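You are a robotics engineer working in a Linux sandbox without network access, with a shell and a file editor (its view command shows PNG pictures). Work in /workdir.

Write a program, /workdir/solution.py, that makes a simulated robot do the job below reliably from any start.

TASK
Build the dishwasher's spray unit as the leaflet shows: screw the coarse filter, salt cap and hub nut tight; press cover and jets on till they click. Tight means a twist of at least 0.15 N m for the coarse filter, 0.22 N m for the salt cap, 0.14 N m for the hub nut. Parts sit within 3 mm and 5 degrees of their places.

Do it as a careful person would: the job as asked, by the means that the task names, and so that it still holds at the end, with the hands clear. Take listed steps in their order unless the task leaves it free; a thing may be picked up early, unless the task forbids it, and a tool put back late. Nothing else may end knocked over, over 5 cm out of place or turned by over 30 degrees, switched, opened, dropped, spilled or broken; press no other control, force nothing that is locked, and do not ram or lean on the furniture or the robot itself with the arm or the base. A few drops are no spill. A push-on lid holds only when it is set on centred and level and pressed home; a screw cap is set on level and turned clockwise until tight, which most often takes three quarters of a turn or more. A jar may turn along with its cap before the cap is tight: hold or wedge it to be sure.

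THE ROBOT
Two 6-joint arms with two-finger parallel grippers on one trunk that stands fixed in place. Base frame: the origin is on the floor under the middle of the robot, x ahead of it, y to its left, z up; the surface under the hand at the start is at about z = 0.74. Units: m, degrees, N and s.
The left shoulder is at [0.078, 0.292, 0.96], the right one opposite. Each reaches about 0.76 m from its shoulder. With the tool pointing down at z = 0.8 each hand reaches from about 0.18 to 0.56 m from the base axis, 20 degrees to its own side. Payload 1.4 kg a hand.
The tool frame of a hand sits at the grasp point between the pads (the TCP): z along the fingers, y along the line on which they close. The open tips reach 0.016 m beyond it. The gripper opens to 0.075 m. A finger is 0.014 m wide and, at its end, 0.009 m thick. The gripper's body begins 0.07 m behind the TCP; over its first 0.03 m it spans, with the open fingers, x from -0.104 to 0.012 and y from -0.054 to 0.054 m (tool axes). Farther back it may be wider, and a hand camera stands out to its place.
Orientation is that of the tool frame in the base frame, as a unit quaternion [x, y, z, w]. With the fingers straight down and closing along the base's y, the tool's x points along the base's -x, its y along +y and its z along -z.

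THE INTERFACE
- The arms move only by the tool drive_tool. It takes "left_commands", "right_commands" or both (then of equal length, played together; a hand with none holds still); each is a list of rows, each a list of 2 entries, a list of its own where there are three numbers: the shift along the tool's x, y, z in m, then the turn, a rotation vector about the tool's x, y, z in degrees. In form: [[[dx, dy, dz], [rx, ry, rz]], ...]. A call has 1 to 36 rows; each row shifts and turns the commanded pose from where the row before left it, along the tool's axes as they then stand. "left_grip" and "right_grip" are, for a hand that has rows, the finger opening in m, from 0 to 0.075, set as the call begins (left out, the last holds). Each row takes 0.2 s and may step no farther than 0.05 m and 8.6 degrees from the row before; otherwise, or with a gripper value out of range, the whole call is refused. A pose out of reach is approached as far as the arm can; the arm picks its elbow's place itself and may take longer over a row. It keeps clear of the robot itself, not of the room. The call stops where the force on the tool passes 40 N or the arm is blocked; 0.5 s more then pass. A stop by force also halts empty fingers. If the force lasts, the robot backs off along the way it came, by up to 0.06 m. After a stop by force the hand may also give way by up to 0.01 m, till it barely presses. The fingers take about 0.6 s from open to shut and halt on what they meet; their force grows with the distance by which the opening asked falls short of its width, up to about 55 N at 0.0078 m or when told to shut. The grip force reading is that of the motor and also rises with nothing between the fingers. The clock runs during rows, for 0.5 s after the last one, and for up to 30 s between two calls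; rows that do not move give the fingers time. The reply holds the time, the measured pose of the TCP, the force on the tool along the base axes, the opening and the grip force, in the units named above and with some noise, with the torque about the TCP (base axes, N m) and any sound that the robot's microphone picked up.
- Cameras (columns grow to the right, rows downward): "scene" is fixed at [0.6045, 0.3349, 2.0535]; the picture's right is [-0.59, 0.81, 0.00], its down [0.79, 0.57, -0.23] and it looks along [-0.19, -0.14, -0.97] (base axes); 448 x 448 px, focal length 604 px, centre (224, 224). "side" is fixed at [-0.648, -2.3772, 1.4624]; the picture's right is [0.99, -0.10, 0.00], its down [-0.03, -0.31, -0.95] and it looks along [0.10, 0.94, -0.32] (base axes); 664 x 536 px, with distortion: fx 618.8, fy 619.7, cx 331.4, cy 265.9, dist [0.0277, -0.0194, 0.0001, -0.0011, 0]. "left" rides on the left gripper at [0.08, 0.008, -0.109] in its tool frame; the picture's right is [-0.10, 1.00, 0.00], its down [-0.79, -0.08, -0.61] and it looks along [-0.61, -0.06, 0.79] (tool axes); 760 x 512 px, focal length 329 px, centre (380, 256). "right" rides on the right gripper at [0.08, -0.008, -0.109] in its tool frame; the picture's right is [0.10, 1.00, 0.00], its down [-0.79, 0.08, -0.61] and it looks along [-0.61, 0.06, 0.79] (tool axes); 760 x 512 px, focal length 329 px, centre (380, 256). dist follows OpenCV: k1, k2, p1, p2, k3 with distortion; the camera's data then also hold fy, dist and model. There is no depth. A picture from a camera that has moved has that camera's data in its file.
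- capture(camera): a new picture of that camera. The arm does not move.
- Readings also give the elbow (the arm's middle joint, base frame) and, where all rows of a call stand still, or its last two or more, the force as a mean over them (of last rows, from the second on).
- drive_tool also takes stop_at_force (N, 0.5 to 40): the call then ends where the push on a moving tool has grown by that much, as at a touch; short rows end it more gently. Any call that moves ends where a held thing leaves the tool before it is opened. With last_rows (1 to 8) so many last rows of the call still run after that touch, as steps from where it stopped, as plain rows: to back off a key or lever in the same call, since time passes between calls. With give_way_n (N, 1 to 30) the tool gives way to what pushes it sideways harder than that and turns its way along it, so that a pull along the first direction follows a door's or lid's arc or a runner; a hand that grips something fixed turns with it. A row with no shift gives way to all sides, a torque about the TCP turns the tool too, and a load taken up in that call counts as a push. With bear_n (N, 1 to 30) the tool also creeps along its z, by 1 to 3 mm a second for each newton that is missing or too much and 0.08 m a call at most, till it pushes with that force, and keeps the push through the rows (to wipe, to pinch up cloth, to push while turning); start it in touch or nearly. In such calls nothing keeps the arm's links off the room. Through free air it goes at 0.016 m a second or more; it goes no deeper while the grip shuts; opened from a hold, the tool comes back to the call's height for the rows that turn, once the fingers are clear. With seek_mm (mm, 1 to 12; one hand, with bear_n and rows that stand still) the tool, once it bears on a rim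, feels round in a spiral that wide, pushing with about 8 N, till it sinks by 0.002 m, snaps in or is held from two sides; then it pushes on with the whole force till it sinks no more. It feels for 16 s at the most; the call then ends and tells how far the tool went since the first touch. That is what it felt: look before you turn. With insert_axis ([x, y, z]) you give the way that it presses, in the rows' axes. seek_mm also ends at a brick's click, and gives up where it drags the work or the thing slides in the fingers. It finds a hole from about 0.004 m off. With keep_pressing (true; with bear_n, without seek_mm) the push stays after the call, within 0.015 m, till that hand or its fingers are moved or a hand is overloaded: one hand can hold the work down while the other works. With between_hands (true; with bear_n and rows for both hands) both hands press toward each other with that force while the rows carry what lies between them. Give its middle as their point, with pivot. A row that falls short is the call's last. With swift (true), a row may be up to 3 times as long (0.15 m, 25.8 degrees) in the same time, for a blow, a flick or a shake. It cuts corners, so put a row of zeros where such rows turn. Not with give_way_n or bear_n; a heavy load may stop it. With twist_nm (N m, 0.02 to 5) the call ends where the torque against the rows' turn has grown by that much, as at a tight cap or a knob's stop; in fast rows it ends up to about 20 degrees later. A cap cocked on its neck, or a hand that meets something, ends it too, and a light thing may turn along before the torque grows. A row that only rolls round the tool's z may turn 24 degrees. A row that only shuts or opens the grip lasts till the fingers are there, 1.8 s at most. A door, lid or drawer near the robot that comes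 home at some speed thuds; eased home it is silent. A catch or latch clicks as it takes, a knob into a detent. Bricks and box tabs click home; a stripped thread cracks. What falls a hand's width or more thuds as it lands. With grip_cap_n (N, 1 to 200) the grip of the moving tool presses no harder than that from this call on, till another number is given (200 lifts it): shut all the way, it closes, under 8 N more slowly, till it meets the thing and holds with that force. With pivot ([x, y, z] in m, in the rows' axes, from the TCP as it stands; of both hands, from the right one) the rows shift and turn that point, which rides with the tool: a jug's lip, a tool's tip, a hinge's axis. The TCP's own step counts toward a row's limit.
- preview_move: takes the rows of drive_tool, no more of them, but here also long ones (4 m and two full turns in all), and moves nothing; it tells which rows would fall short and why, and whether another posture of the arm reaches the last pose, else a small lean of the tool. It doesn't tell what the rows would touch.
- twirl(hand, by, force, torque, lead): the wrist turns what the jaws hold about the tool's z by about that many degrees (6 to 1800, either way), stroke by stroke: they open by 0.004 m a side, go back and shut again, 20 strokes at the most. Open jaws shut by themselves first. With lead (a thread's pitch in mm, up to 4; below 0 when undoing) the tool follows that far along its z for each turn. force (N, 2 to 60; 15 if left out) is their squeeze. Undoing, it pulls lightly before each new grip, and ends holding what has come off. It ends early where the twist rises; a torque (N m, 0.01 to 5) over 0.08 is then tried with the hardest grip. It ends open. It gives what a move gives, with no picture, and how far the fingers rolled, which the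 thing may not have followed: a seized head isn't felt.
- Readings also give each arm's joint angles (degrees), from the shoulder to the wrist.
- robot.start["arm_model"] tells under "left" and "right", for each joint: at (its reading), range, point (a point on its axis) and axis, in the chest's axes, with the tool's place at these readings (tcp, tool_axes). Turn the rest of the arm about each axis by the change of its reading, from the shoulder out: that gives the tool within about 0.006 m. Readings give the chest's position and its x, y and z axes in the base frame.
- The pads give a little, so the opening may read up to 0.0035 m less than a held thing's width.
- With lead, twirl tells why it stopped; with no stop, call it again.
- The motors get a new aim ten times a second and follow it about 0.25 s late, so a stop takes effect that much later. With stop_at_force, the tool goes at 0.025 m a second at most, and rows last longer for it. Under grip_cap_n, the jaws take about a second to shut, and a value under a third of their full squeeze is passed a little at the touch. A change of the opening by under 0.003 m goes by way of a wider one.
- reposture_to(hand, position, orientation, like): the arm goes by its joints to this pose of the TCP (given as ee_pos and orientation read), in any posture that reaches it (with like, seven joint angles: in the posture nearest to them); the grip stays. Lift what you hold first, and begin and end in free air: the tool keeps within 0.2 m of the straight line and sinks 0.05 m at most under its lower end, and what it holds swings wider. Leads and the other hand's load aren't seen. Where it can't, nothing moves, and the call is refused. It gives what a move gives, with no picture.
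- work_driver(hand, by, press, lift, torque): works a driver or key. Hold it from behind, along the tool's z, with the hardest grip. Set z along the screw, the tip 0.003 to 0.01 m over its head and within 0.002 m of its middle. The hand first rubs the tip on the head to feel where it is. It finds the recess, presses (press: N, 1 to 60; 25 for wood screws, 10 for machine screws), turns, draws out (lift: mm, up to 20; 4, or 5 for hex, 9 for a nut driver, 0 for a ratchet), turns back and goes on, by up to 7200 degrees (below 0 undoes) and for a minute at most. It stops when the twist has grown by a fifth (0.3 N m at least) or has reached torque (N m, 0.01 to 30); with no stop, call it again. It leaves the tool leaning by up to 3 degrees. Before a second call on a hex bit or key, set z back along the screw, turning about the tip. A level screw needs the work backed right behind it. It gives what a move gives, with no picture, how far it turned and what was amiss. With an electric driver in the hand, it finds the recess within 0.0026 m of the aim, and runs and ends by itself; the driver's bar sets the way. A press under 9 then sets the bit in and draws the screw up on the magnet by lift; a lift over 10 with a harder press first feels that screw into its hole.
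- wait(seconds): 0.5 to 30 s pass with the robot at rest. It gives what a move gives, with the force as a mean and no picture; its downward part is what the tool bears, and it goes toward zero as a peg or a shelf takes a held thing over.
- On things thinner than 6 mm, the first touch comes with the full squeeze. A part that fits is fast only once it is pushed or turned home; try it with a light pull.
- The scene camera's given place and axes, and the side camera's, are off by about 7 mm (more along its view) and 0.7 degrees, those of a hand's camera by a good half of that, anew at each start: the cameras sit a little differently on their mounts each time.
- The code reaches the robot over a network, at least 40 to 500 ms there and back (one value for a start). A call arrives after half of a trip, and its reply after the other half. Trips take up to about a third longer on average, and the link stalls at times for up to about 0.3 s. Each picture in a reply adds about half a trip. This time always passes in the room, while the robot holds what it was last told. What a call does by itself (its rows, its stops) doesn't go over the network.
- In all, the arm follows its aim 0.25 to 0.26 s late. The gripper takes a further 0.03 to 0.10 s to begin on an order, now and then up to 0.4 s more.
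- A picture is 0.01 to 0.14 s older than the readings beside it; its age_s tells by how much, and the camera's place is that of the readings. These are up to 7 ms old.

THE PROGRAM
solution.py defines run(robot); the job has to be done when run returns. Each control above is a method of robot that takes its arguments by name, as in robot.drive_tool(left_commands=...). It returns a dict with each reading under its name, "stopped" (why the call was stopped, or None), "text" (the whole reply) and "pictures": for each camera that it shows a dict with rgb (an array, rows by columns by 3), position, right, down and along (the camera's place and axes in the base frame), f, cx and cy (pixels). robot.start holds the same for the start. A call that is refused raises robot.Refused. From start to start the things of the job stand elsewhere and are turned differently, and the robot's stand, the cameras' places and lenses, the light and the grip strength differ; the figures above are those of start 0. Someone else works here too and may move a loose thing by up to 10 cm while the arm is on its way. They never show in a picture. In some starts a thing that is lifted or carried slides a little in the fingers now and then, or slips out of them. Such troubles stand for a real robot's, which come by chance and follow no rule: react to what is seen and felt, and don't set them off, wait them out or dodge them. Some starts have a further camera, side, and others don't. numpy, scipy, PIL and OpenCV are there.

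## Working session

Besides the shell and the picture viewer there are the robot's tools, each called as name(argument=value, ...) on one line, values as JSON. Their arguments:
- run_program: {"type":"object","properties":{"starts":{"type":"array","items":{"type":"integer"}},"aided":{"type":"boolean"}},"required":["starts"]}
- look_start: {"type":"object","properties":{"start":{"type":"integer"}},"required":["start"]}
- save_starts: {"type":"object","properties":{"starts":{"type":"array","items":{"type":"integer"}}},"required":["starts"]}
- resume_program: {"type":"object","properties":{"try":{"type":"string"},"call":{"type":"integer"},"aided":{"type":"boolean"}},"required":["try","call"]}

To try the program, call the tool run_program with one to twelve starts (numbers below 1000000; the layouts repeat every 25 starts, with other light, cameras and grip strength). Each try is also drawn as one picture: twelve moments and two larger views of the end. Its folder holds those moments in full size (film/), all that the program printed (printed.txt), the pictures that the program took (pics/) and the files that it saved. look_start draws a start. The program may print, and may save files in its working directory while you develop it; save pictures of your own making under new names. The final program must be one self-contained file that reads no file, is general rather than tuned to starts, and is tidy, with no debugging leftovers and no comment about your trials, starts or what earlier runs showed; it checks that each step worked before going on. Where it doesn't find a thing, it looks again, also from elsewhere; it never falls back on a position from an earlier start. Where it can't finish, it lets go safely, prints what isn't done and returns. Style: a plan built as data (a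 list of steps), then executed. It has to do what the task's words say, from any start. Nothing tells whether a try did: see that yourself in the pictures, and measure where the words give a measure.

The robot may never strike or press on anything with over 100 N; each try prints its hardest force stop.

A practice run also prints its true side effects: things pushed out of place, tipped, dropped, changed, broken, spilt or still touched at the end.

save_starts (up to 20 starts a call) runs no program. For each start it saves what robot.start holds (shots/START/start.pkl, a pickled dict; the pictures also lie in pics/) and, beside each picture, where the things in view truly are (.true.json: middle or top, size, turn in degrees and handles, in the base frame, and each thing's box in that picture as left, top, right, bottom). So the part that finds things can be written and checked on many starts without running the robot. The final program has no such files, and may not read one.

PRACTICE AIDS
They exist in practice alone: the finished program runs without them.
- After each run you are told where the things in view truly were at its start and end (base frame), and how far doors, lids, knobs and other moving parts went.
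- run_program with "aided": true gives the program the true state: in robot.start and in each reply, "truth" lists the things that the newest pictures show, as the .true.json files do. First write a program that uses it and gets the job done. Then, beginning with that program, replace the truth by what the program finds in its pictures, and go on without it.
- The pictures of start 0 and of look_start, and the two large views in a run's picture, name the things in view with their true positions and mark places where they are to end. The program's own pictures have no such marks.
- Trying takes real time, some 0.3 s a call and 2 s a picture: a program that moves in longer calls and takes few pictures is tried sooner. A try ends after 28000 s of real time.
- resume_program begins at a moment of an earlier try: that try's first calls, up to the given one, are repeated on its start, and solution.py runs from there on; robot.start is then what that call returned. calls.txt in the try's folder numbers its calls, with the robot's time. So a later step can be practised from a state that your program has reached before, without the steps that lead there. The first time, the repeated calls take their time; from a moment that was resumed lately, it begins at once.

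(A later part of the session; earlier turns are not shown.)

run_program(starts=[301,302,303,305,307,309,311,312,313,314,315,318])

```text
start 301: the program ran to its end; ended at 1887 s after 923 calls; force stops 0; side effects: none; picture: runs/046_start301/film.png
truly, at the start (base frame, m): drain valve middle [0.272, -0.008, 0.751], turned 61.0 degrees; mesh plate middle [0.338, 0.47, 0.749], turned -82.0 degrees; fine filter middle [0.552, 0.206, 0.773], turned 139.0 degrees; salt seal middle [0.45, -0.017, 0.756], turned -87.0 degrees; bearing washer middle [0.453, -0.091, 0.757], turned -87.0 degrees; spray arm middle [0.529, 0.435, 0.749], turned -64.0 degrees; pump cover middle [0.301, -0.12, 0.748], turned 168.0 degrees; coarse filter middle [0.554, 0.107, 0.768], turned 135.0 degrees; salt cap middle [0.557, -0.191, 0.75], turned -4.0 degrees; hub nut middle [0.372, -0.069, 0.749], turned -85.0 degrees; orange jet middle [0.297, 0.044, 0.748], turned 178.0 degrees; orange jet middle [0.502, -0.144, 0.748], turned -20.0 degrees; white jet middle [0.536, -0.093, 0.746], turned 106.0 degrees; white jet middle [0.45, -0.143, 0.746], turned -108.0 degrees; trap bottom middle [0.31, -0.315, 0.768], turned -78.0 degrees; trap body middle [0.418, -0.275, 0.779], turned 80.0 degrees
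truly, at the end (base frame, m): mesh plate middle [0.36, 0.235, 0.824], turned -90.0 degrees; fine filter middle [0.36, 0.28, 0.793], turned -102.0 degrees; salt seal middle [0.36, 0.107, 0.817], turned 109.0 degrees; bearing washer middle [0.36, 0.186, 0.841], turned 52.0 degrees; spray arm middle [0.36, 0.185, 0.853], turned 90.0 degrees; coarse filter middle [0.36, 0.28, 0.814], turned -2.0 degrees; salt cap middle [0.36, 0.107, 0.83], turned 125.0 degrees; hub nut middle [0.36, 0.185, 0.87], turned -80.0 degrees; orange jet middle [0.36, 0.055, 0.864], turned 164.0 degrees; orange jet middle [0.36, 0.315, 0.864], turned 123.0 degrees; white jet middle [0.36, 0.257, 0.863], turned -26.0 degrees; white jet middle [0.36, 0.113, 0.862], turned 175.0 degrees; trap bottom middle [0.31, -0.315, 0.768], turned -78.0 degrees; crumb catcher middle [0.31, -0.225, 0.765], turned -90.0 degrees; trap body middle [0.418, -0.275, 0.779], turned 80.0 degrees; cone washer middle [0.535, -0.375, 0.752], turned -90.0 degrees
Mishap at 'press pump cover': the fingers did not close on it.
Mishap at 'press pump cover': it is not where it was.
The spray unit is built.

start 302: the program ran to its end; ended at 1734 s after 897 calls; force stops 0; side effects: none; picture: runs/046_start302/film.png
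truly, at the start (base frame, m): drain valve middle [0.325, -0.035, 0.751], turned 83.0 degrees; mesh plate middle [0.348, 0.451, 0.749], turned -80.0 degrees; fine filter middle [0.469, 0.171, 0.773], turned -165.0 degrees; salt seal middle [0.415, -0.057, 0.756], turned -106.0 degrees; bearing washer middle [0.394, -0.128, 0.757], turned -106.0 degrees; spray arm middle [0.525, 0.412, 0.749], turned 79.0 degrees; pump cover middle [0.319, 0.061, 0.748], turned 5.0 degrees; coarse filter middle [0.532, -0.132, 0.768], turned 3.0 degrees; salt cap middle [0.533, -0.016, 0.75], turned 79.0 degrees; hub nut middle [0.315, -0.161, 0.749], turned 168.0 degrees; orange jet middle [0.421, 0.255, 0.748], turned 138.0 degrees; orange jet middle [0.521, 0.075, 0.748], turned -19.0 degrees; white jet middle [0.417, -0.182, 0.746], turned -5.0 degrees; white jet middle [0.242, -0.15, 0.746], turned 67.0 degrees; crumb catcher middle [0.26, -0.225, 0.765], turned -90.0 degrees; trap body middle [0.368, -0.275, 0.779], turned 80.0 degrees
truly, at the end (base frame, m): mesh plate middle [0.31, 0.235, 0.824], turned -90.0 degrees; fine filter middle [0.31, 0.28, 0.793], turned -154.0 degrees; salt seal middle [0.31, 0.108, 0.817], turned -27.0 degrees; spray arm middle [0.31, 0.185, 0.853], turned -90.0 degrees; pump cover middle [0.274, 0.225, 0.803], turned 164.0 degrees; coarse filter middle [0.31, 0.28, 0.814], turned -3.0 degrees; salt cap middle [0.31, 0.107, 0.83], turned -119.0 degrees; hub nut middle [0.31, 0.185, 0.87], turned -5.0 degrees; orange jet middle [0.31, 0.055, 0.864], turned -144.0 degrees; white jet middle [0.31, 0.112, 0.863], turned -87.0 degrees; white jet middle [0.309, 0.257, 0.862], turned 134.0 degrees; trap bottom middle [0.26, -0.315, 0.768], turned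 -78.0 degrees; trap body middle [0.368, -0.275, 0.779], turned 80.0 degrees; crumb catcher middle [0.26, -0.225, 0.765], turned -90.0 degrees; cone washer middle [0.485, -0.375, 0.752], turned -90.0 degrees; large seal middle [0.485, -0.29, 0.758], turned -90.0 degrees
Mishap at 'screw salt cap': the fingers met something beside it.
Mishap at 'screw salt cap': it is not where it was.
The spray unit is built.

start 303: the program ran to its end; ended at 1967 s after 974 calls; force stops 0; side effects: none; picture: runs/046_start303/film.png
truly, at the start (base frame, m): drain valve middle [0.361, -0.09, 0.751], turned -130.0 degrees; mesh plate middle [0.456, 0.338, 0.749], turned 143.0 degrees; fine filter middle [0.657, -0.059, 0.773], turned 36.0 degrees; salt seal middle [0.529, -0.067, 0.756], turned -91.0 degrees; bearing washer middle [0.527, -0.14, 0.757], turned -91.0 degrees; spray arm middle [0.67, 0.254, 0.749], turned 85.0 degrees; pump cover middle [0.395, -0.237, 0.748], turned 26.0 degrees; coarse filter middle [0.568, 0.049, 0.768], turned 175.0 degrees; salt cap middle [0.489, -0.216, 0.75], turned 132.0 degrees; hub nut middle [0.414, -0.112, 0.749], turned -97.0 degrees; orange jet middle [0.439, -0.045, 0.748], turned -69.0 degrees; orange jet middle [0.576, -0.298, 0.748], turned 156.0 degrees; white jet middle [0.505, -0.294, 0.746], turned 9.0 degrees; white jet middle [0.335, 0.065, 0.746], turned -119.0 degrees; crumb catcher middle [0.41, -0.325, 0.765], turned -90.0 degrees; trap bottom middle [0.41, -0.415, 0.768], turned -78.0 degrees
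truly, at the end (base frame, m): drain valve middle [0.424, 0.125, 0.792], turned 81.0 degrees; mesh plate middle [0.46, 0.134, 0.824], turned -90.0 degrees; fine filter middle [0.459, 0.18, 0.793], turned 66.0 degrees; salt seal middle [0.46, 0.007, 0.817], turned -74.0 degrees; bearing washer middle [0.46, 0.085, 0.841], turned 114.0 degrees; spray arm middle [0.46, 0.085, 0.853], turned -90.0 degrees; pump cover middle [0.424, 0.125, 0.803], turned 61.0 degrees; coarse filter middle [0.46, 0.18, 0.814], turned -21.0 degrees; salt cap middle [0.46, 0.007, 0.83], turned -122.0 degrees; hub nut middle [0.46, 0.085, 0.87], turned -73.0 degrees; orange jet middle [0.46, -0.045, 0.864], turned -63.0 degrees; orange jet middle [0.459, 0.215, 0.864], turned 115.0 degrees; white jet middle [0.46, 0.012, 0.863], turned -122.0 degrees; white jet middle [0.459, 0.157, 0.862], turned -6.0 degrees; trap bottom middle [0.41, -0.415, 0.768], turned -78.0 degrees; crumb catcher middle [0.41, -0.325, 0.765], turned -90.0 degrees
The spray unit is built.

start 305: the program ran to its end; ended at 2023 s after 985 calls; force stops 0; side effects: none; picture: runs/046_start305/film.png
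truly, at the start (base frame, m): drain valve middle [0.331, -0.068, 0.751], turned 39.0 degrees; mesh plate middle [0.351, 0.391, 0.749], turned 98.0 degrees; fine filter middle [0.579, -0.078, 0.773], turned -37.0 degrees; salt seal middle [0.403, -0.072, 0.756], turned -76.0 degrees; bearing washer middle [0.421, -0.144, 0.757], turned -76.0 degrees; spray arm middle [0.538, 0.342, 0.749], turned 83.0 degrees; coarse filter middle [0.533, 0.1, 0.768], turned 3.0 degrees; salt cap middle [0.522, -0.226, 0.75], turned -137.0 degrees; hub nut middle [0.326, -0.179, 0.749], turned -78.0 degrees; orange jet middle [0.334, -0.016, 0.748], turned -27.0 degrees; orange jet middle [0.277, 0.182, 0.748], turned -4.0 degrees; white jet middle [0.538, 0.036, 0.746], turned -120.0 degrees; white jet middle [0.43, -0.203, 0.746], turned 49.0 degrees; crumb catcher middle [0.31, -0.275, 0.765], turned -90.0 degrees; washer rest middle [0.41, -0.103, 0.747], turned -76.0 degrees; trap body middle [0.418, -0.325, 0.779], turned 80.0 degrees
truly, at the end (base frame, m): drain valve middle [0.324, 0.175, 0.792], turned -104.0 degrees; mesh plate middle [0.36, 0.185, 0.824], turned -90.0 degrees; fine filter middle [0.36, 0.23, 0.793], turned 155.0 degrees; salt seal middle [0.359, 0.057, 0.817], turned -114.0 degrees; bearing washer middle [0.36, 0.135, 0.841], turned -104.0 degrees; spray arm middle [0.36, 0.135, 0.853], turned 90.0 degrees; coarse filter middle [0.36, 0.23, 0.814], turned 165.0 degrees; salt cap middle [0.36, 0.057, 0.83], turned -2.0 degrees; hub nut middle [0.36, 0.135, 0.87], turned 134.0 degrees; orange jet middle [0.36, 0.265, 0.864], turned -146.0 degrees; orange jet middle [0.36, 0.005, 0.864], turned -110.0 degrees; white jet middle [0.36, 0.063, 0.862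], turned 156.0 degrees; white jet middle [0.36, 0.207, 0.863], turned 36.0 degrees; trap bottom middle [0.31, -0.365, 0.768], turned -78.0 degrees; crumb catcher middle [0.31, -0.275, 0.765], turned -90.0 degrees; trap body middle [0.418, -0.325, 0.779], turned 80.0 degrees
Mishap at 'make room on the bench': the fingers met something beside it.
Mishap at 'lay fine filter': the fingers did not close on it.
Mishap at 'lay fine filter': it is not where it was.
Mishap at 'press white jet': it is not where it was.
Mishap at 'press white jet': it is not where it was.
Mishap at 'press white jet': it is not where it was.
Mishap at 'press white jet': it is not where it was.
Mishap at 'press white jet': it is not where it was.
Mishap at 'press white jet': the fingers met something beside it.
The spray unit is built.

start 307: the program ran to its end; ended at 1897 s after 1019 calls; force stops 0; side effects: none; picture: runs/046_start307/film.png
truly, at the start (base frame, m): drain valve middle [0.546, -0.075, 0.751], turned -20.0 degrees; mesh plate middle [0.389, 0.328, 0.749], turned -102.0 degrees; fine filter middle [0.629, -0.019, 0.773], turned 4.0 degrees; salt seal middle [0.48, -0.118, 0.756], turned -90.0 degrees; bearing washer middle [0.48, -0.192, 0.757], turned -90.0 degrees; spray arm middle [0.581, 0.282, 0.749], turned -100.0 degrees; pump cover middle [0.542, 0.005, 0.748], turned 174.0 degrees; coarse filter middle [0.332, -0.112, 0.768], turned 176.0 degrees; salt cap middle [0.582, -0.271, 0.75], turned -35.0 degrees; hub nut middle [0.314, -0.195, 0.749], turned 26.0 degrees; orange jet middle [0.377, -0.172, 0.748], turned -4.0 degrees; orange jet middle [0.554, -0.133, 0.748], turned -116.0 degrees; white jet middle [0.648, -0.128, 0.746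], turned -159.0 degrees; white jet middle [0.415, -0.06, 0.746], turned -141.0 degrees; crumb catcher middle [0.36, -0.325, 0.765], turned -90.0 degrees; trap body middle [0.468, -0.375, 0.779], turned 80.0 degrees
truly, at the end (base frame, m): drain valve middle [0.374, 0.125, 0.792], turned -8.0 degrees; mesh plate middle [0.409, 0.134, 0.824], turned -90.0 degrees; fine filter middle [0.41, 0.18, 0.793], turned 14.0 degrees; salt seal middle [0.41, 0.008, 0.817], turned -115.0 degrees; bearing washer middle [0.41, 0.085, 0.841], turned -83.0 degrees; spray arm middle [0.41, 0.085, 0.853], turned 91.0 degrees; pump cover middle [0.374, 0.125, 0.803], turned 157.0 degrees; coarse filter middle [0.41, 0.18, 0.814], turned -21.0 degrees; salt cap middle [0.41, 0.007, 0.83], turned -163.0 degrees; hub nut middle [0.41, 0.085, 0.87], turned 36.0 degrees; orange jet middle [0.411, -0.045, 0.864], turned 67.0 degrees; white jet middle [0.411, 0.013, 0.862], turned 124.0 degrees; white jet middle [0.409, 0.157, 0.862], turned 134.0 degrees; trap bottom middle [0.36, -0.415, 0.768], turned -78.0 degrees; crumb catcher middle [0.36, -0.325, 0.765], turned -90.0 degrees; trap body middle [0.468, -0.375, 0.779], turned 80.0 degrees
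Mishap at 'screw coarse filter': it slipped from the fingers.
Mishap at 'lay spray arm': it slipped from the fingers.
The spray unit is built.

start 309: the program ran to its end; ended at 1599 s after 860 calls; force stops 0; side effects: none; picture: runs/046_start309/film.png
truly, at the start (base frame, m): drain valve middle [0.322, -0.175, 0.751], turned -37.0 degrees; mesh plate middle [0.423, 0.411, 0.749], turned -148.0 degrees; fine filter middle [0.55, 0.213, 0.773], turned -125.0 degrees; salt seal middle [0.505, -0.093, 0.756], turned -93.0 degrees; bearing washer middle [0.5, -0.167, 0.757], turned -93.0 degrees; spray arm middle [0.633, 0.354, 0.749], turned -89.0 degrees; pump cover middle [0.409, -0.009, 0.748], turned -117.0 degrees; coarse filter middle [0.612, -0.046, 0.768], turned -156.0 degrees; salt cap middle [0.634, -0.179, 0.75], turned -45.0 degrees; hub nut middle [0.363, -0.104, 0.749], turned -6.0 degrees; orange jet middle [0.326, -0.059, 0.748], turned 145.0 degrees; orange jet middle [0.318, 0.192, 0.748], turned -141.0 degrees; white jet middle [0.431, -0.19, 0.746], turned 6.0 degrees; white jet middle [0.331, -0.014, 0.746], turned -88.0 degrees; crumb catcher middle [0.36, -0.275, 0.765], turned -90.0 degrees; trap bottom middle [0.36, -0.365, 0.768], turned -78.0 degrees
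truly, at the end (base frame, m): drain valve middle [0.374, 0.175, 0.792], turned -155.0 degrees; mesh plate middle [0.41, 0.185, 0.824], turned -90.0 degrees; fine filter middle [0.409, 0.23, 0.793], turned 121.0 degrees; salt seal middle [0.409, 0.057, 0.817], turned -89.0 degrees; bearing washer middle [0.41, 0.135, 0.841], turned -30.0 degrees; spray arm middle [0.41, 0.135, 0.853], turned 90.0 degrees; coarse filter middle [0.41, 0.23, 0.814], turned 165.0 degrees; salt cap middle [0.41, 0.057, 0.83], turned 139.0 degrees; hub nut middle [0.41, 0.135, 0.87], turned 30.0 degrees; orange jet middle [0.41, 0.005, 0.864], turned 98.0 degrees; orange jet middle [0.409, 0.265, 0.864], turned 103.0 degrees; white jet middle [0.41, 0.063, 0.863], turned -79.0 degrees; white jet middle [0.409, 0.207, 0.862], turned -28.0 degrees; trap bottom middle [0.36, -0.365, 0.768], turned -78.0 degrees; crumb catcher middle [0.36, -0.275, 0.765], turned -90.0 degrees; trap body middle [0.468, -0.325, 0.779], turned 80.0 degrees
The spray unit is built.

start 311: the program ran to its end; ended at 1650 s after 925 calls; force stops 0; side effects: none; picture: runs/046_start311/film.png
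truly, at the start (base frame, m): drain valve middle [0.493, -0.073, 0.751], turned 81.0 degrees; mesh plate middle [0.427, 0.361, 0.749], turned -105.0 degrees; fine filter middle [0.615, 0.051, 0.773], turned -87.0 degrees; salt seal middle [0.497, -0.146, 0.756], turned -78.0 degrees; bearing washer middle [0.513, -0.219, 0.757], turned -78.0 degrees; spray arm middle [0.601, 0.317, 0.749], turned 79.0 degrees; pump cover middle [0.57, 0.122, 0.748], turned 60.0 degrees; coarse filter middle [0.597, -0.073, 0.768], turned 0.0 degrees; salt cap middle [0.646, -0.189, 0.75], turned 32.0 degrees; hub nut middle [0.355, -0.144, 0.749], turned 101.0 degrees; orange jet middle [0.321, -0.19, 0.748], turned -95.0 degrees; orange jet middle [0.416, -0.055, 0.748], turned -41.0 degrees; white jet middle [0.581, -0.16, 0.746], turned 122.0 degrees; white jet middle [0.382, -0.279, 0.746], turned 98.0 degrees; crumb catcher middle [0.36, -0.325, 0.765], turned -90.0 degrees; washer rest middle [0.504, -0.178, 0.747], turned -78.0 degrees
truly, at the end (base frame, m): drain valve middle [0.374, 0.125, 0.792], turned -86.0 degrees; mesh plate middle [0.411, 0.135, 0.824], turned -90.0 degrees; fine filter middle [0.41, 0.18, 0.793], turned -82.0 degrees; salt seal middle [0.41, 0.007, 0.817], turned -108.0 degrees; bearing washer middle [0.41, 0.085, 0.841], turned 108.0 degrees; spray arm middle [0.41, 0.086, 0.853], turned 90.0 degrees; coarse filter middle [0.41, 0.18, 0.814], turned -21.0 degrees; salt cap middle [0.41, 0.007, 0.83], turned 139.0 degrees; hub nut middle [0.41, 0.085, 0.87], turned 135.0 degrees; orange jet middle [0.409, -0.044, 0.864], turned -22.0 degrees; white jet middle [0.41, 0.014, 0.863], turned 156.0 degrees; white jet middle [0.41, 0.158, 0.862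], turned 68.0 degrees; trap bottom middle [0.36, -0.415, 0.768], turned -78.0 degrees; crumb catcher middle [0.36, -0.325, 0.765], turned -90.0 degrees; trap body middle [0.468, -0.375, 0.779], turned 80.0 degrees; washer rest middle [0.504, -0.178, 0.747], turned -78.0 degrees
The spray unit is built.

start 312: the program ran to its end; ended at 1998 s after 990 calls; force stops 1, the hardest at 40 N; side effects: none; picture: runs/046_start312/film.png
truly, at the start (base frame, m): drain valve middle [0.433, -0.245, 0.751], turned -150.0 degrees; mesh plate middle [0.421, 0.316, 0.749], turned 42.0 degrees; fine filter middle [0.521, 0.099, 0.773], turned -23.0 degrees; salt seal middle [0.487, -0.117, 0.756], turned -91.0 degrees; bearing washer middle [0.486, -0.191, 0.757], turned -91.0 degrees; spray arm middle [0.62, 0.245, 0.749], turned -96.0 degrees; pump cover middle [0.62, -0.011, 0.748], turned -95.0 degrees; coarse filter middle [0.545, -0.011, 0.768], turned -171.0 degrees; salt cap middle [0.616, -0.127, 0.75], turned 1.0 degrees; hub nut middle [0.324, -0.249, 0.749], turned -17.0 degrees; orange jet middle [0.611, 0.041, 0.748], turned 151.0 degrees; orange jet middle [0.548, -0.154, 0.748], turned -26.0 degrees; white jet middle [0.426, -0.172, 0.746], turned -106.0 degrees; white jet middle [0.444, -0.297, 0.746], turned 73.0 degrees; crumb catcher middle [0.36, -0.325, 0.765], turned -90.0 degrees; washer rest middle [0.487, -0.149, 0.747], turned -91.0 degrees
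truly, at the end (base frame, m): drain valve middle [0.374, 0.125, 0.792], turned -30.0 degrees; mesh plate middle [0.41, 0.134, 0.824], turned -90.0 degrees; fine filter middle [0.41, 0.18, 0.793], turned -5.0 degrees; salt seal middle [0.41, 0.007, 0.817], turned 94.0 degrees; bearing washer middle [0.41, 0.086, 0.841], turned 156.0 degrees; spray arm middle [0.41, 0.085, 0.853], turned 90.0 degrees; pump cover middle [0.374, 0.125, 0.803], turned -102.0 degrees; coarse filter middle [0.41, 0.18, 0.814], turned -21.0 degrees; salt cap middle [0.41, 0.007, 0.83], turned 173.0 degrees; hub nut middle [0.41, 0.085, 0.87], turned -166.0 degrees; orange jet middle [0.41, 0.215, 0.864], turned -160.0 degrees; orange jet middle [0.41, -0.045, 0.864], turned 135.0 degrees; white jet middle [0.41, 0.157, 0.862], turned -123.0 degrees; white jet middle [0.41, 0.013, 0.863], turned -67.0 degrees; trap bottom middle [0.36, -0.415, 0.768], turned -78.0 degrees; crumb catcher middle [0.36, -0.325, 0.765], turned -90.0 degrees
Mishap at 'screw coarse filter': it is not where it was.
Mishap at 'lay spray arm': the left hand was stopped on its way: stopped in row 29 (left hand): the held thing left the tool; the commanded pose is now the measured one.
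The spray unit is built.

start 313: the program ran to its end; ended at 1670 s after 967 calls; force stops 0; side effects: none; picture: runs/046_start313/film.png
truly, at the start (base frame, m): drain valve middle [0.457, 0.042, 0.751], turned -80.0 degrees; mesh plate middle [0.342, 0.46, 0.749], turned 35.0 degrees; fine filter middle [0.262, -0.069, 0.773], turned 166.0 degrees; salt seal middle [0.403, -0.021, 0.756], turned -83.0 degrees; bearing washer middle [0.413, -0.094, 0.757], turned -83.0 degrees; spray arm middle [0.532, 0.317, 0.749], turned -92.0 degrees; pump cover middle [0.312, -0.159, 0.748], turned 102.0 degrees; coarse filter middle [0.526, 0.101, 0.768], turned -104.0 degrees; salt cap middle [0.53, -0.052, 0.75], turned 69.0 degrees; hub nut middle [0.452, -0.157, 0.749], turned 7.0 degrees; orange jet middle [0.434, 0.228, 0.748], turned -180.0 degrees; white jet middle [0.327, 0.062, 0.746], turned -46.0 degrees; white jet middle [0.236, -0.157, 0.746], turned 15.0 degrees; crumb catcher middle [0.26, -0.225, 0.765], turned -90.0 degrees; trap body middle [0.368, -0.275, 0.779], turned 80.0 degrees; washer rest middle [0.407, -0.052, 0.747], turned -83.0 degrees
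truly, at the end (base frame, m): drain valve middle [0.274, 0.225, 0.792], turned 84.0 degrees; mesh plate middle [0.309, 0.235, 0.824], turned -90.0 degrees; fine filter middle [0.31, 0.28, 0.793], turned -139.0 degrees; salt seal middle [0.31, 0.107, 0.817], turned -29.0 degrees; bearing washer middle [0.31, 0.185, 0.841], turned -172.0 degrees; spray arm middle [0.31, 0.185, 0.853], turned -90.0 degrees; pump cover middle [0.274, 0.225, 0.803], turned 94.0 degrees; coarse filter middle [0.31, 0.28, 0.814], turned -8.0 degrees; salt cap middle [0.31, 0.107, 0.83], turned 156.0 degrees; hub nut middle [0.31, 0.185, 0.87], turned -7.0 degrees; orange jet middle [0.31, 0.055, 0.864], turned 130.0 degrees; white jet middle [0.309, 0.257, 0.862], turned 16.0 degrees; white jet middle [0.31, 0.113, 0.862], turned -106.0 degrees; trap bottom middle [0.26, -0.315, 0.768], turned -78.0 degrees; trap body middle [0.368, -0.279, 0.779], turned 80.0 degrees; crumb catcher middle [0.26, -0.225, 0.765], turned -90.0 degrees
Mishap at 'press pump cover': the fingers did not close on it.
Mishap at 'press pump cover': it is not where it was.
Mishap at 'lay salt seal': the fingers met something beside it.
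The spray unit is built.

start 314: the program ran to its end; ended at 1778 s after 956 calls; force stops 0; side effects: none; picture: runs/046_start314/film.png
truly, at the start (base frame, m): drain valve middle [0.313, -0.086, 0.751], turned 138.0 degrees; mesh plate middle [0.376, 0.411, 0.749], turned -84.0 degrees; fine filter middle [0.541, 0.174, 0.773], turned -139.0 degrees; salt seal middle [0.438, -0.034, 0.756], turned -97.0 degrees; bearing washer middle [0.429, -0.108, 0.757], turned -97.0 degrees; spray arm middle [0.529, 0.388, 0.749], turned 104.0 degrees; pump cover middle [0.559, 0.086, 0.748], turned 140.0 degrees; coarse filter middle [0.62, -0.007, 0.768], turned 144.0 degrees; salt cap middle [0.647, -0.151, 0.75], turned -8.0 degrees; hub nut middle [0.528, -0.175, 0.749], turned 8.0 degrees; orange jet middle [0.617, -0.222, 0.748], turned 105.0 degrees; orange jet middle [0.326, 0.103, 0.748], turned -60.0 degrees; white jet middle [0.503, -0.044, 0.746], turned 87.0 degrees; white jet middle [0.5, -0.128, 0.746], turned 19.0 degrees; trap bottom middle [0.36, -0.365, 0.768], turned -78.0 degrees; crumb catcher middle [0.36, -0.275, 0.765], turned -90.0 degrees
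truly, at the end (base frame, m): drain valve middle [0.374, 0.175, 0.792], turned -129.0 degrees; mesh plate middle [0.41, 0.185, 0.824], turned -90.0 degrees; fine filter middle [0.41, 0.23, 0.793], turned -138.0 degrees; salt seal middle [0.41, 0.057, 0.817], turned -12.0 degrees; bearing washer middle [0.41, 0.135, 0.841], turned -37.0 degrees; spray arm middle [0.409, 0.135, 0.853], turned 89.0 degrees; pump cover middle [0.374, 0.175, 0.803], turned 178.0 degrees; coarse filter middle [0.41, 0.23, 0.814], turned -15.0 degrees; salt cap middle [0.41, 0.057, 0.83], turned 97.0 degrees; hub nut middle [0.41, 0.135, 0.87], turned 31.0 degrees; orange jet middle [0.408, 0.005, 0.864], turned -88.0 degrees; orange jet middle [0.411, 0.265, 0.864], turned -55.0 degrees; white jet middle [0.409, 0.063, 0.863], turned -40.0 degrees; white jet middle [0.41, 0.207, 0.863], turned 32.0 degrees; trap bottom middle [0.36, -0.365, 0.768], turned -78.0 degrees; crumb catcher middle [0.36, -0.275, 0.765], turned -90.0 degrees
Mishap at 'lay fine filter': it is not where it was.
The spray unit is built.

start 315: the program ran to its end; ended at 1637 s after 888 calls; force stops 0; side effects: none; picture: runs/046_start315/film.png
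truly, at the start (base frame, m): drain valve middle [0.311, -0.047, 0.751], turned 142.0 degrees; mesh plate middle [0.389, 0.33, 0.749], turned -100.0 degrees; fine filter middle [0.536, 0.007, 0.773], turned 128.0 degrees; salt seal middle [0.406, -0.124, 0.756], turned -97.0 degrees; bearing washer middle [0.397, -0.197, 0.757], turned -97.0 degrees; spray arm middle [0.602, 0.299, 0.749], turned 111.0 degrees; pump cover middle [0.613, 0.067, 0.748], turned 4.0 degrees; coarse filter middle [0.532, -0.111, 0.768], turned 28.0 degrees; salt cap middle [0.587, -0.275, 0.75], turned -132.0 degrees; hub nut middle [0.323, -0.23, 0.749], turned -61.0 degrees; orange jet middle [0.448, -0.055, 0.748], turned -4.0 degrees; orange jet middle [0.325, -0.156, 0.748], turned -33.0 degrees; white jet middle [0.499, -0.276, 0.746], turned -166.0 degrees; white jet middle [0.372, -0.281, 0.746], turned -82.0 degrees; washer rest middle [0.402, -0.155, 0.747], turned -97.0 degrees; crumb catcher middle [0.36, -0.325, 0.765], turned -90.0 degrees
truly, at the end (base frame, m): mesh plate middle [0.41, 0.135, 0.824], turned -90.0 degrees; fine filter middle [0.41, 0.18, 0.793], turned 164.0 degrees; salt seal middle [0.41, 0.007, 0.817], turned 175.0 degrees; bearing washer middle [0.41, 0.086, 0.841], turned 119.0 degrees; spray arm middle [0.41, 0.086, 0.853], turned -90.0 degrees; pump cover middle [0.374, 0.125, 0.803], turned 29.0 degrees; coarse filter middle [0.41, 0.18, 0.814], turned 159.0 degrees; salt cap middle [0.41, 0.007, 0.83], turned -14.0 degrees; hub nut middle [0.41, 0.085, 0.87], turned -149.0 degrees; orange jet middle [0.411, -0.044, 0.865], turned 159.0 degrees; white jet middle [0.41, 0.014, 0.863], turned 106.0 degrees; white jet middle [0.41, 0.158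, 0.862], turned -136.0 degrees; trap bottom middle [0.36, -0.415, 0.768], turned -78.0 degrees; crumb catcher middle [0.36, -0.325, 0.765], turned -90.0 degrees; trap body middle [0.468, -0.375, 0.779], turned 80.0 degrees; washer rest middle [0.402, -0.155, 0.747], turned -97.0 degrees
Mishap at 'screw coarse filter': it is not where it was.
The spray unit is built.

start 318: the program ran to its end; ended at 1516 s after 819 calls; force stops 0; side effects: none; picture: runs/046_start318/film.png
truly, at the start (base frame, m): drain valve middle [0.429, 0.164, 0.751], turned -24.0 degrees; mesh plate middle [0.298, 0.351, 0.749], turned -66.0 degrees; fine filter middle [0.435, 0.088, 0.773], turned 54.0 degrees; salt seal middle [0.362, -0.157, 0.756], turned -101.0 degrees; bearing washer middle [0.349, -0.23, 0.757], turned -101.0 degrees; spray arm middle [0.484, 0.298, 0.749], turned -91.0 degrees; pump cover middle [0.446, -0.01, 0.748], turned 131.0 degrees; coarse filter middle [0.484, -0.093, 0.768], turned 94.0 degrees; salt cap middle [0.509, -0.271, 0.75], turned 10.0 degrees; hub nut middle [0.233, -0.237, 0.749], turned 171.0 degrees; orange jet middle [0.273, -0.034, 0.748], turned 160.0 degrees; orange jet middle [0.427, -0.104, 0.748], turned -117.0 degrees; white jet middle [0.492, -0.174, 0.746], turned -150.0 degrees; white jet middle [0.531, -0.163, 0.746], turned 15.0 degrees; washer rest middle [0.356, -0.189, 0.747], turned -101.0 degrees; crumb catcher middle [0.26, -0.325, 0.765], turned -90.0 degrees
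truly, at the end (base frame, m): mesh plate middle [0.311, 0.135, 0.824], turned -90.0 degrees; fine filter middle [0.309, 0.18, 0.793], turned 62.0 degrees; salt seal middle [0.31, 0.007, 0.817], turned -52.0 degrees; spray arm middle [0.311, 0.085, 0.853], turned 90.0 degrees; pump cover middle [0.274, 0.125, 0.803], turned 47.0 degrees; coarse filter middle [0.31, 0.18, 0.814], turned 153.0 degrees; salt cap middle [0.31, 0.007, 0.83], turned 146.0 degrees; hub nut middle [0.31, 0.085, 0.87], turned 25.0 degrees; orange jet middle [0.312, -0.045, 0.864], turned -100.0 degrees; white jet middle [0.31, 0.157, 0.862], turned -156.0 degrees; white jet middle [0.311, 0.013, 0.863], turned -49.0 degrees; trap bottom middle [0.26, -0.415, 0.768], turned -78.0 degrees; crumb catcher middle [0.26, -0.325, 0.765], turned -90.0 degrees; trap body middle [0.368, -0.375, 0.779], turned 80.0 degrees; washer rest middle [0.356, -0.189, 0.747], turned -101.0 degrees; large seal middle [0.485, -0.39, 0.758], turned -90.0 degrees
Mishap at 'make room on the bench': the fingers did not close on it.
Mishap at 'make room on the bench': it is not where it was.
The spray unit is built.
```

```bash
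cd /workdir && grep -n "FAIL\|STOP" runs/046_*/notes.txt | cut -c1-220; cat f.sh; ls runs/046_start305 | head -20; ls runs/046_start305/film
```

```text
runs/046_start301/notes.txt:45:[109 233s] FAILURE press pump cover the fingers did not close on it 
runs/046_start301/notes.txt:48:[113 246s] FAILURE press pump cover it is not where it was 
runs/046_start302/notes.txt:127:[298 552s] FAILURE screw salt cap the fingers met something beside it 
runs/046_start302/notes.txt:130:[307 572s] FAILURE screw salt cap it is not where it was 
runs/046_start305/notes.txt:80:[187 382s] FAILURE make room on the bench the fingers met something beside it 
runs/046_start305/notes.txt:95:[220 471s] FAILURE lay fine filter the fingers did not close on it 
runs/046_start305/notes.txt:98:[225 484s] FAILURE lay fine filter it is not where it was 
runs/046_start305/notes.txt:337:[762 1581s] FAILURE press white jet it is not where it was 
runs/046_start305/notes.txt:341:[770 1607s] FAILURE press white jet it is not where it was 
runs/046_start305/notes.txt:344:[775 1628s] FAILURE press white jet it is not where it was 
runs/046_start305/notes.txt:356:[794 1685s] FAILURE press white jet it is not where it was 
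runs/046_start305/notes.txt:360:[801 1704s] FAILURE press white jet it is not where it was 
runs/046_start305/notes.txt:366:[814 1731s] FAILURE press white jet the fingers met something beside it 
runs/046_start307/notes.txt:95:[244 440s] STOP stopped in row 6 (left hand): the held thing left the tool; the commanded pose is now the measured one
runs/046_start307/notes.txt:97:[244 440s] FAILURE screw coarse filter it slipped from the fingers 
runs/046_start307/notes.txt:211:[510 956s] STOP stopped in row 6 (left hand): the held thing left the tool; the commanded pose is now the measured one
runs/046_start307/notes.txt:213:[510 956s] FAILURE lay spray arm it slipped from the fingers 
runs/046_start312/notes.txt:29:[84 169s] STOP stopped in row 7 (left hand): the force on the tool passed its limit at 40 N (the readings are from after the stop); the commanded pose is now the measured one
runs/046_start312/notes.txt:103:[240 478s] FAILURE screw coarse filter it is not where it was 
runs/046_start312/notes.txt:213:[505 1030s] STOP stopped in row 29 (left hand): the held thing left the tool; the commanded pose is now the measured one
runs/046_start312/notes.txt:214:[505 1030s] FAILURE lay spray arm the left hand was stopped on its way: stopped in row 29 (left hand): the held thing left the tool; the commanded pose is now the measured one 
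runs/046_start313/notes.txt:34:[99 174s] FAILURE press pump cover the fingers did not close on it 
runs/046_start313/notes.txt:37:[104 188s] FAILURE press pump cover it is not where it was 
runs/046_start313/notes.txt:139:[354 615s] FAILURE lay salt seal the fingers met something beside it 
runs/046_start314/notes.txt:91:[193 371s] FAILURE lay fine filter it is not where it was 
runs/046_start315/notes.txt:92:[214 388s] FAILURE screw coarse filter it is not where it was 
runs/046_start318/notes.txt:68:[148 282s] FAILURE make room on the bench the fingers did not close on it 
runs/046_start318/notes.txt:71:[154 304s] FAILURE make room on the bench it is not where it was 
h () { awk -F'[][ ]' -v a=$2 -v b=$3 '$2>=a && $2<=b' runs/$1/notes.txt | sed 's/"stopped in row \([0-9]*\) ([a-z]* hand): the force on the tool changed[^"]*"/F\1/' | sed 's/Grip(width=\([0-9.]*\), height=\([0-9.]\{1,6\}\)[0-9]*.*xy=\(([^)]*)\).*roll=\([-0-9]*\)[^)]*)/w\1 h\2 \3 r\4/' | cut -c1-175; }
g () { h $1 $2 $3 | grep -v "^\[[0-9]* [0-9]*s\] \(survey\|look\)"; }
f () { g $1 $2 $3 | grep -v "^\[[0-9]* [0-9]*s\] \(down\|shut\|lifted\|located\|felt\|turned\|regripped\)"; }
calls.txt
film
film.png
look_0002.pkl
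look_0004.pkl
look_0008.pkl
look_0011.pkl
look_0014.pkl
look_0019.pkl
look_0022.pkl
look_0025.pkl
look_0028.pkl
look_0032.pkl
look_0035.pkl
look_0038.pkl
look_0041.pkl
look_0044.pkl
look_0055.pkl
look_0070.pkl
look_0074.pkl
00_0s.png
01_54s.png
02_107s.png
03_186s.png
04_295s.png
05_482s.png
06_675s.png
07_925s.png
08_1145s.png
09_1414s.png
10_1660s.png
11_2023s.png
```

View /workdir/runs/046_start318/film.png

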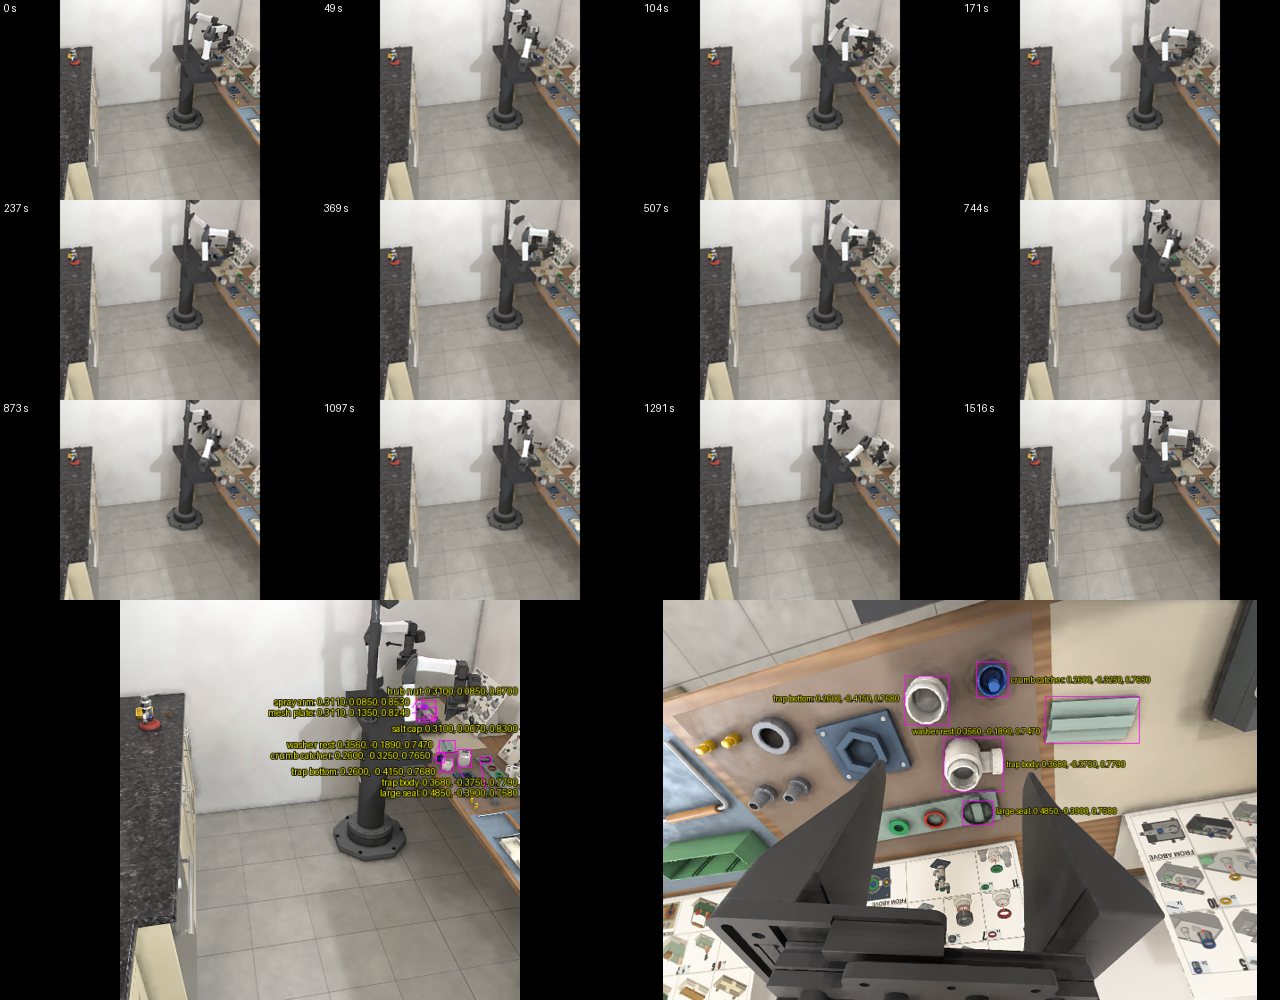

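```bash
cd /workdir && . ./f.sh; h 046_start305 170 225; echo ......; h 046_start305 745 860
```

```text
[174 339s] look left tub 0.93 126 [ 0.1  0.9 -0.4  0.1 -0.3  0. ]
[174 339s] base 0.93 126 [ 0.   0.7 -0.3  0.  -0.2 -0. ]
[174 339s] mounted 0.62 64 [ 0.8  2.5 -2.8 -0.5 -0.6 -0.2]
[174 339s] ===== orange jet 38.3 right w0.016 h0.0090 (0.003, 0) r0 tilt 0 0 [-82.1  47.5   0.   -0.    0.  180. ] [ -91. -260.    0.]
[179 365s] look right tub 0.94 128 [-0.9 -0.   0.1 -0.1  0.   0.1]
[179 365s] located orange jet [-0.8  0.3 -0.   0.   0.   0. ]
[187 382s] blocked 0 [-0.4 -0.5  6.1 -0.1  0.   0.1] [-86.3  47.3  31.1 179.9   0.1  -0. ] [0.3, -0.8, 0.2]
[187 382s] FAILURE make room on the bench the fingers met something beside it 
[188 385s] ===== orange jet 45.7 right w0.016 h0.004 (0.003, 0) r0 tilt 0 0 [-82.9  47.8  -0.   -0.    0.  180. ] [ -91. -260.    0.]
[191 404s] look right tub 0.80 97 [ 1.6 -1.1 -0.3  0.1  0.2  0. ]
[191 404s] located orange jet [ 2.3 -0.9 -0.   0.   0.   0. ]
[198 420s] down [-0.3 -0.3 -1.1 -0.1  0.2  0.2]
[199 421s] shut 0.0148 31.7 [ 0.8 -1.2 -3.1 -0.1 -0.1  0.1]
[201 424s] lifted 0.0148 [-0.    0.01  0.  ] []
[205 440s] look right tub 0.00 0 [0. 0. 0. 0. 0. 0.]
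[205 440s] in hand 1.00 26 / 1.00 26 [-0.6 -0.1  0.4 -0.  -0.2 -0. ] [-1.  -0.   1.  -0.1 -0.7 -0. ]
[207 445s] aside [F7] [-1.9  1.2 -1.2  0.1  0.2  0.3]
[210 449s] ===== fine filter 9.8 right w0.056 h0.057 (0, 0) r0 tilt 14 0 [ 225.8 -215.3    0.     0.    -0.  -102. ] [ -91. -180.    0.]
[213 459s] look right tub 0.00 0 [0. 0. 0. 0. 0. 0.]
[213 459s] located fine filter [-4.4 -0.3 -0.   0.   0.   0. ]
[218 467s] down [ 0.3  0.   1.  -0.3 -0.  -0. ]
[219 470s] shut 0.0 0.2 [-1.2 -0.  -3.4 -0.4  0.5 -0.2]
[220 471s] FAILURE lay fine filter the fingers did not close on it 
[221 474s] ===== fine filter 10.2 right w0.056 h0.057 (0, 0) r0 tilt 21 0 [ 221.4 -215.6   -0.    -0.    -0.    24. ] [ -91. -180.    0.]
[225 484s] look right tub 0.00 0 [0. 0. 0. 0. 0. 0.]
[225 484s] FAILURE lay fine filter it is not where it was 
......
[745 1549s] presented [-0.3 -0.1  7.7 -0.2  0.1  0.1]
[746 1551s] lowered 8 [F7] [-0.5  0.   2.3 -0.4 -0.2  0.1] [0.5, -0.4, -1.2]
[748 1556s] pressed 15 [] [-1.7, -2.1, 2.3]
[756 1566s] look right tub 0.97 38 [-0.4 -0.  -0.9 -0.2  0.1 -0. ]
[756 1566s] base 0.89 41 [-0.  -0.9 -0.2  0.1  0.  -0.2]
[756 1566s] mounted 1.00 55 [ 0.1 -0.1 -1.   0.   0.3  0. ]
[756 1566s] pair 3.0 0 left
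[756 1566s] ===== white jet 10.7 left w0.016 h0.003 (0, 0) r0 tilt 14 0 [ 178.3 -100.7    0.     0.    -0.    90. ] [-111. -220.    0.]
[762 1581s] look left tub 0.00 0 [0. 0. 0. 0. 0. 0.]
[762 1581s] FAILURE press white jet it is not where it was 
[763 1587s] pair 3.0 0 left
[763 1587s] ===== white jet 10.6 right w0.016 h0.003 (0, 0) r0 tilt 25 0 [ 188.2 -105.2    0.    -0.    -0.    36. ] [ -51. -240.    0.]
[770 1607s] look right tub 0.00 0 [0. 0. 0. 0. 0. 0.]
[770 1607s] FAILURE press white jet it is not where it was 
[771 1612s] ===== white jet 7.4 right w0.016 h0.001 (-0.0005000000000000004, 0) r0 tilt 46 0 [ 176.7 -100.     0.     0.     0.  -135. ] [ -78. -322.    6.]
[775 1628s] look right tub 0.78 38 [ 0.3 -0.3 -2.5 -1.5  0.3  0.3]
[775 1628s] FAILURE press white jet it is not where it was 
[779 1637s] look right tub 0.87 26 [ 1.3 -0.8  0.7 -0.2  0.2 -0.3]
[779 1637s] survey right ['white jet']
[783 1652s] look left tub 1.00 16 [ 0.9 -1.1  0.1  0.1  0.  -0.1]
[783 1652s] survey left ['white jet']
[786 1661s] look left tub 1.00 11 [ 0.5 -0.   0.1  0.1  0.  -0.2]
[786 1661s] survey left ['white jet']
[789 1668s] look left tub 1.00 57 [-0.6 -0.2 -0.1 -0.1  0.1 -0.1]
[789 1668s] survey left []
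[789 1668s] pair 3.0 0 left
[789 1668s] ===== white jet 10.7 left w0.016 h0.003 (0, 0) r0 tilt 14 0 [ 178.3 -100.6    0.    -0.    -0.    90. ] [-111. -220.    0.]
[794 1685s] look left tub 0.00 0 [0. 0. 0. 0. 0. 0.]
[794 1685s] FAILURE press white jet it is not where it was 
[795 1691s] pair 3.0 0 left
[795 1691s] ===== white jet 10.7 left w0.016 h0.003 (0, 0) r0 tilt 25 0 [ 189.2 -102.2    0.     0.    -0.   -49.6] [ -51. -240.    0.]
[801 1704s] look left tub 0.91 10 [-0.5 -0.9  1.7 -0.1 -0.1  0. ]
[801 1704s] FAILURE press white jet it is not where it was 
[802 1708s] pair 3.0 0 left
[802 1708s] ===== white jet 10.1 right w0.016 h0.003 (0, 0) r0 tilt 14 0 [ 178.  -103.4    0.     0.     0.   -88.5] [ -51. -320.    0.]
[807 1722s] look right tub 1.00 12 [-0.3  1.4 -0.  -0.  -0.   0. ]
[807 1722s] located white jet [ 0.6  5.2 -0.   0.   0.   0. ]
[814 1731s] blocked 0.016489818069939054 [-3.  -5.2 10.  -0.4  0.7  0.1] [ 175.6 -106.    30.2 -118.  -121.3  -13.4] [2.6, 0.6, -0.8]
[814 1731s] FAILURE press white jet the fingers met something beside it 
[815 1734s] pair 3.0 0 left
[815 1734s] ===== white jet 10.3 right w0.016 h0.003 (0, 0) r0 tilt 25 0 [178.6 -98.1  -0.    0.   -0.   31.5] [ -11. -320.    0.]
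[818 1743s] look right tub 0.97 30 [-0.3 -0.2 -0.1 -0.  -0.3  0. ]
[818 1743s] located white jet [-0.7 -1.3 -0.   0.   0.   0. ]
[831 1759s] down [ 0.3  0.  -2.  -0.  -0.   0.1]
[832 1760s] shut 0.0146 33.7 [-0.1  0.2 -1.9  0.   0.1  0.4]
[833 1762s] lifted 0.0146 [0. 0. 0.] []
[837 1772s] look right tub 0.00 0 [0. 0. 0. 0. 0. 0.]
[837 1772s] in hand 1.00 28 / 1.00 28 [-0.6 -0.   0.1 -0.   0.1  0. ] [-0.8  0.   0.5 -0.1 -0.1  0. ]
[839 1776s] aside [F6] [-0.5 -0.4 -0.4  0.2  0.2  0.2]
[842 1780s] ===== white jet 3.1 right w0.016 h0.003 (0, 0) r0 tilt 0 0 [ -11.5 -320.4    0.     0.     0.    18.2] [ -1. -72. 120.]
[846 1786s] look right tub 0.00 0 [0. 0. 0. 0. 0. 0.]
[846 1786s] located white jet [-0.3  0.1 -0.   0.   0.   0. ]
[854 1797s] down [-0.4 -0.2 -0.9 -0.1  0.2 -0.2]
[855 1798s] shut 0.0152 32.0 [ 0.1 -0.6 -0.1 -0.1  0.3  0.1]
[856 1800s] lifted 0.0152 [0. 0. 0.] []
[860 1815s] look left tub 0.95 60 [-0.2 -0.7  0.2 -0.1 -0.2 -0.1]
[860 1815s] base 0.95 57 [-0.3 -0.7  0.9  0.2  0.   0.1]
```

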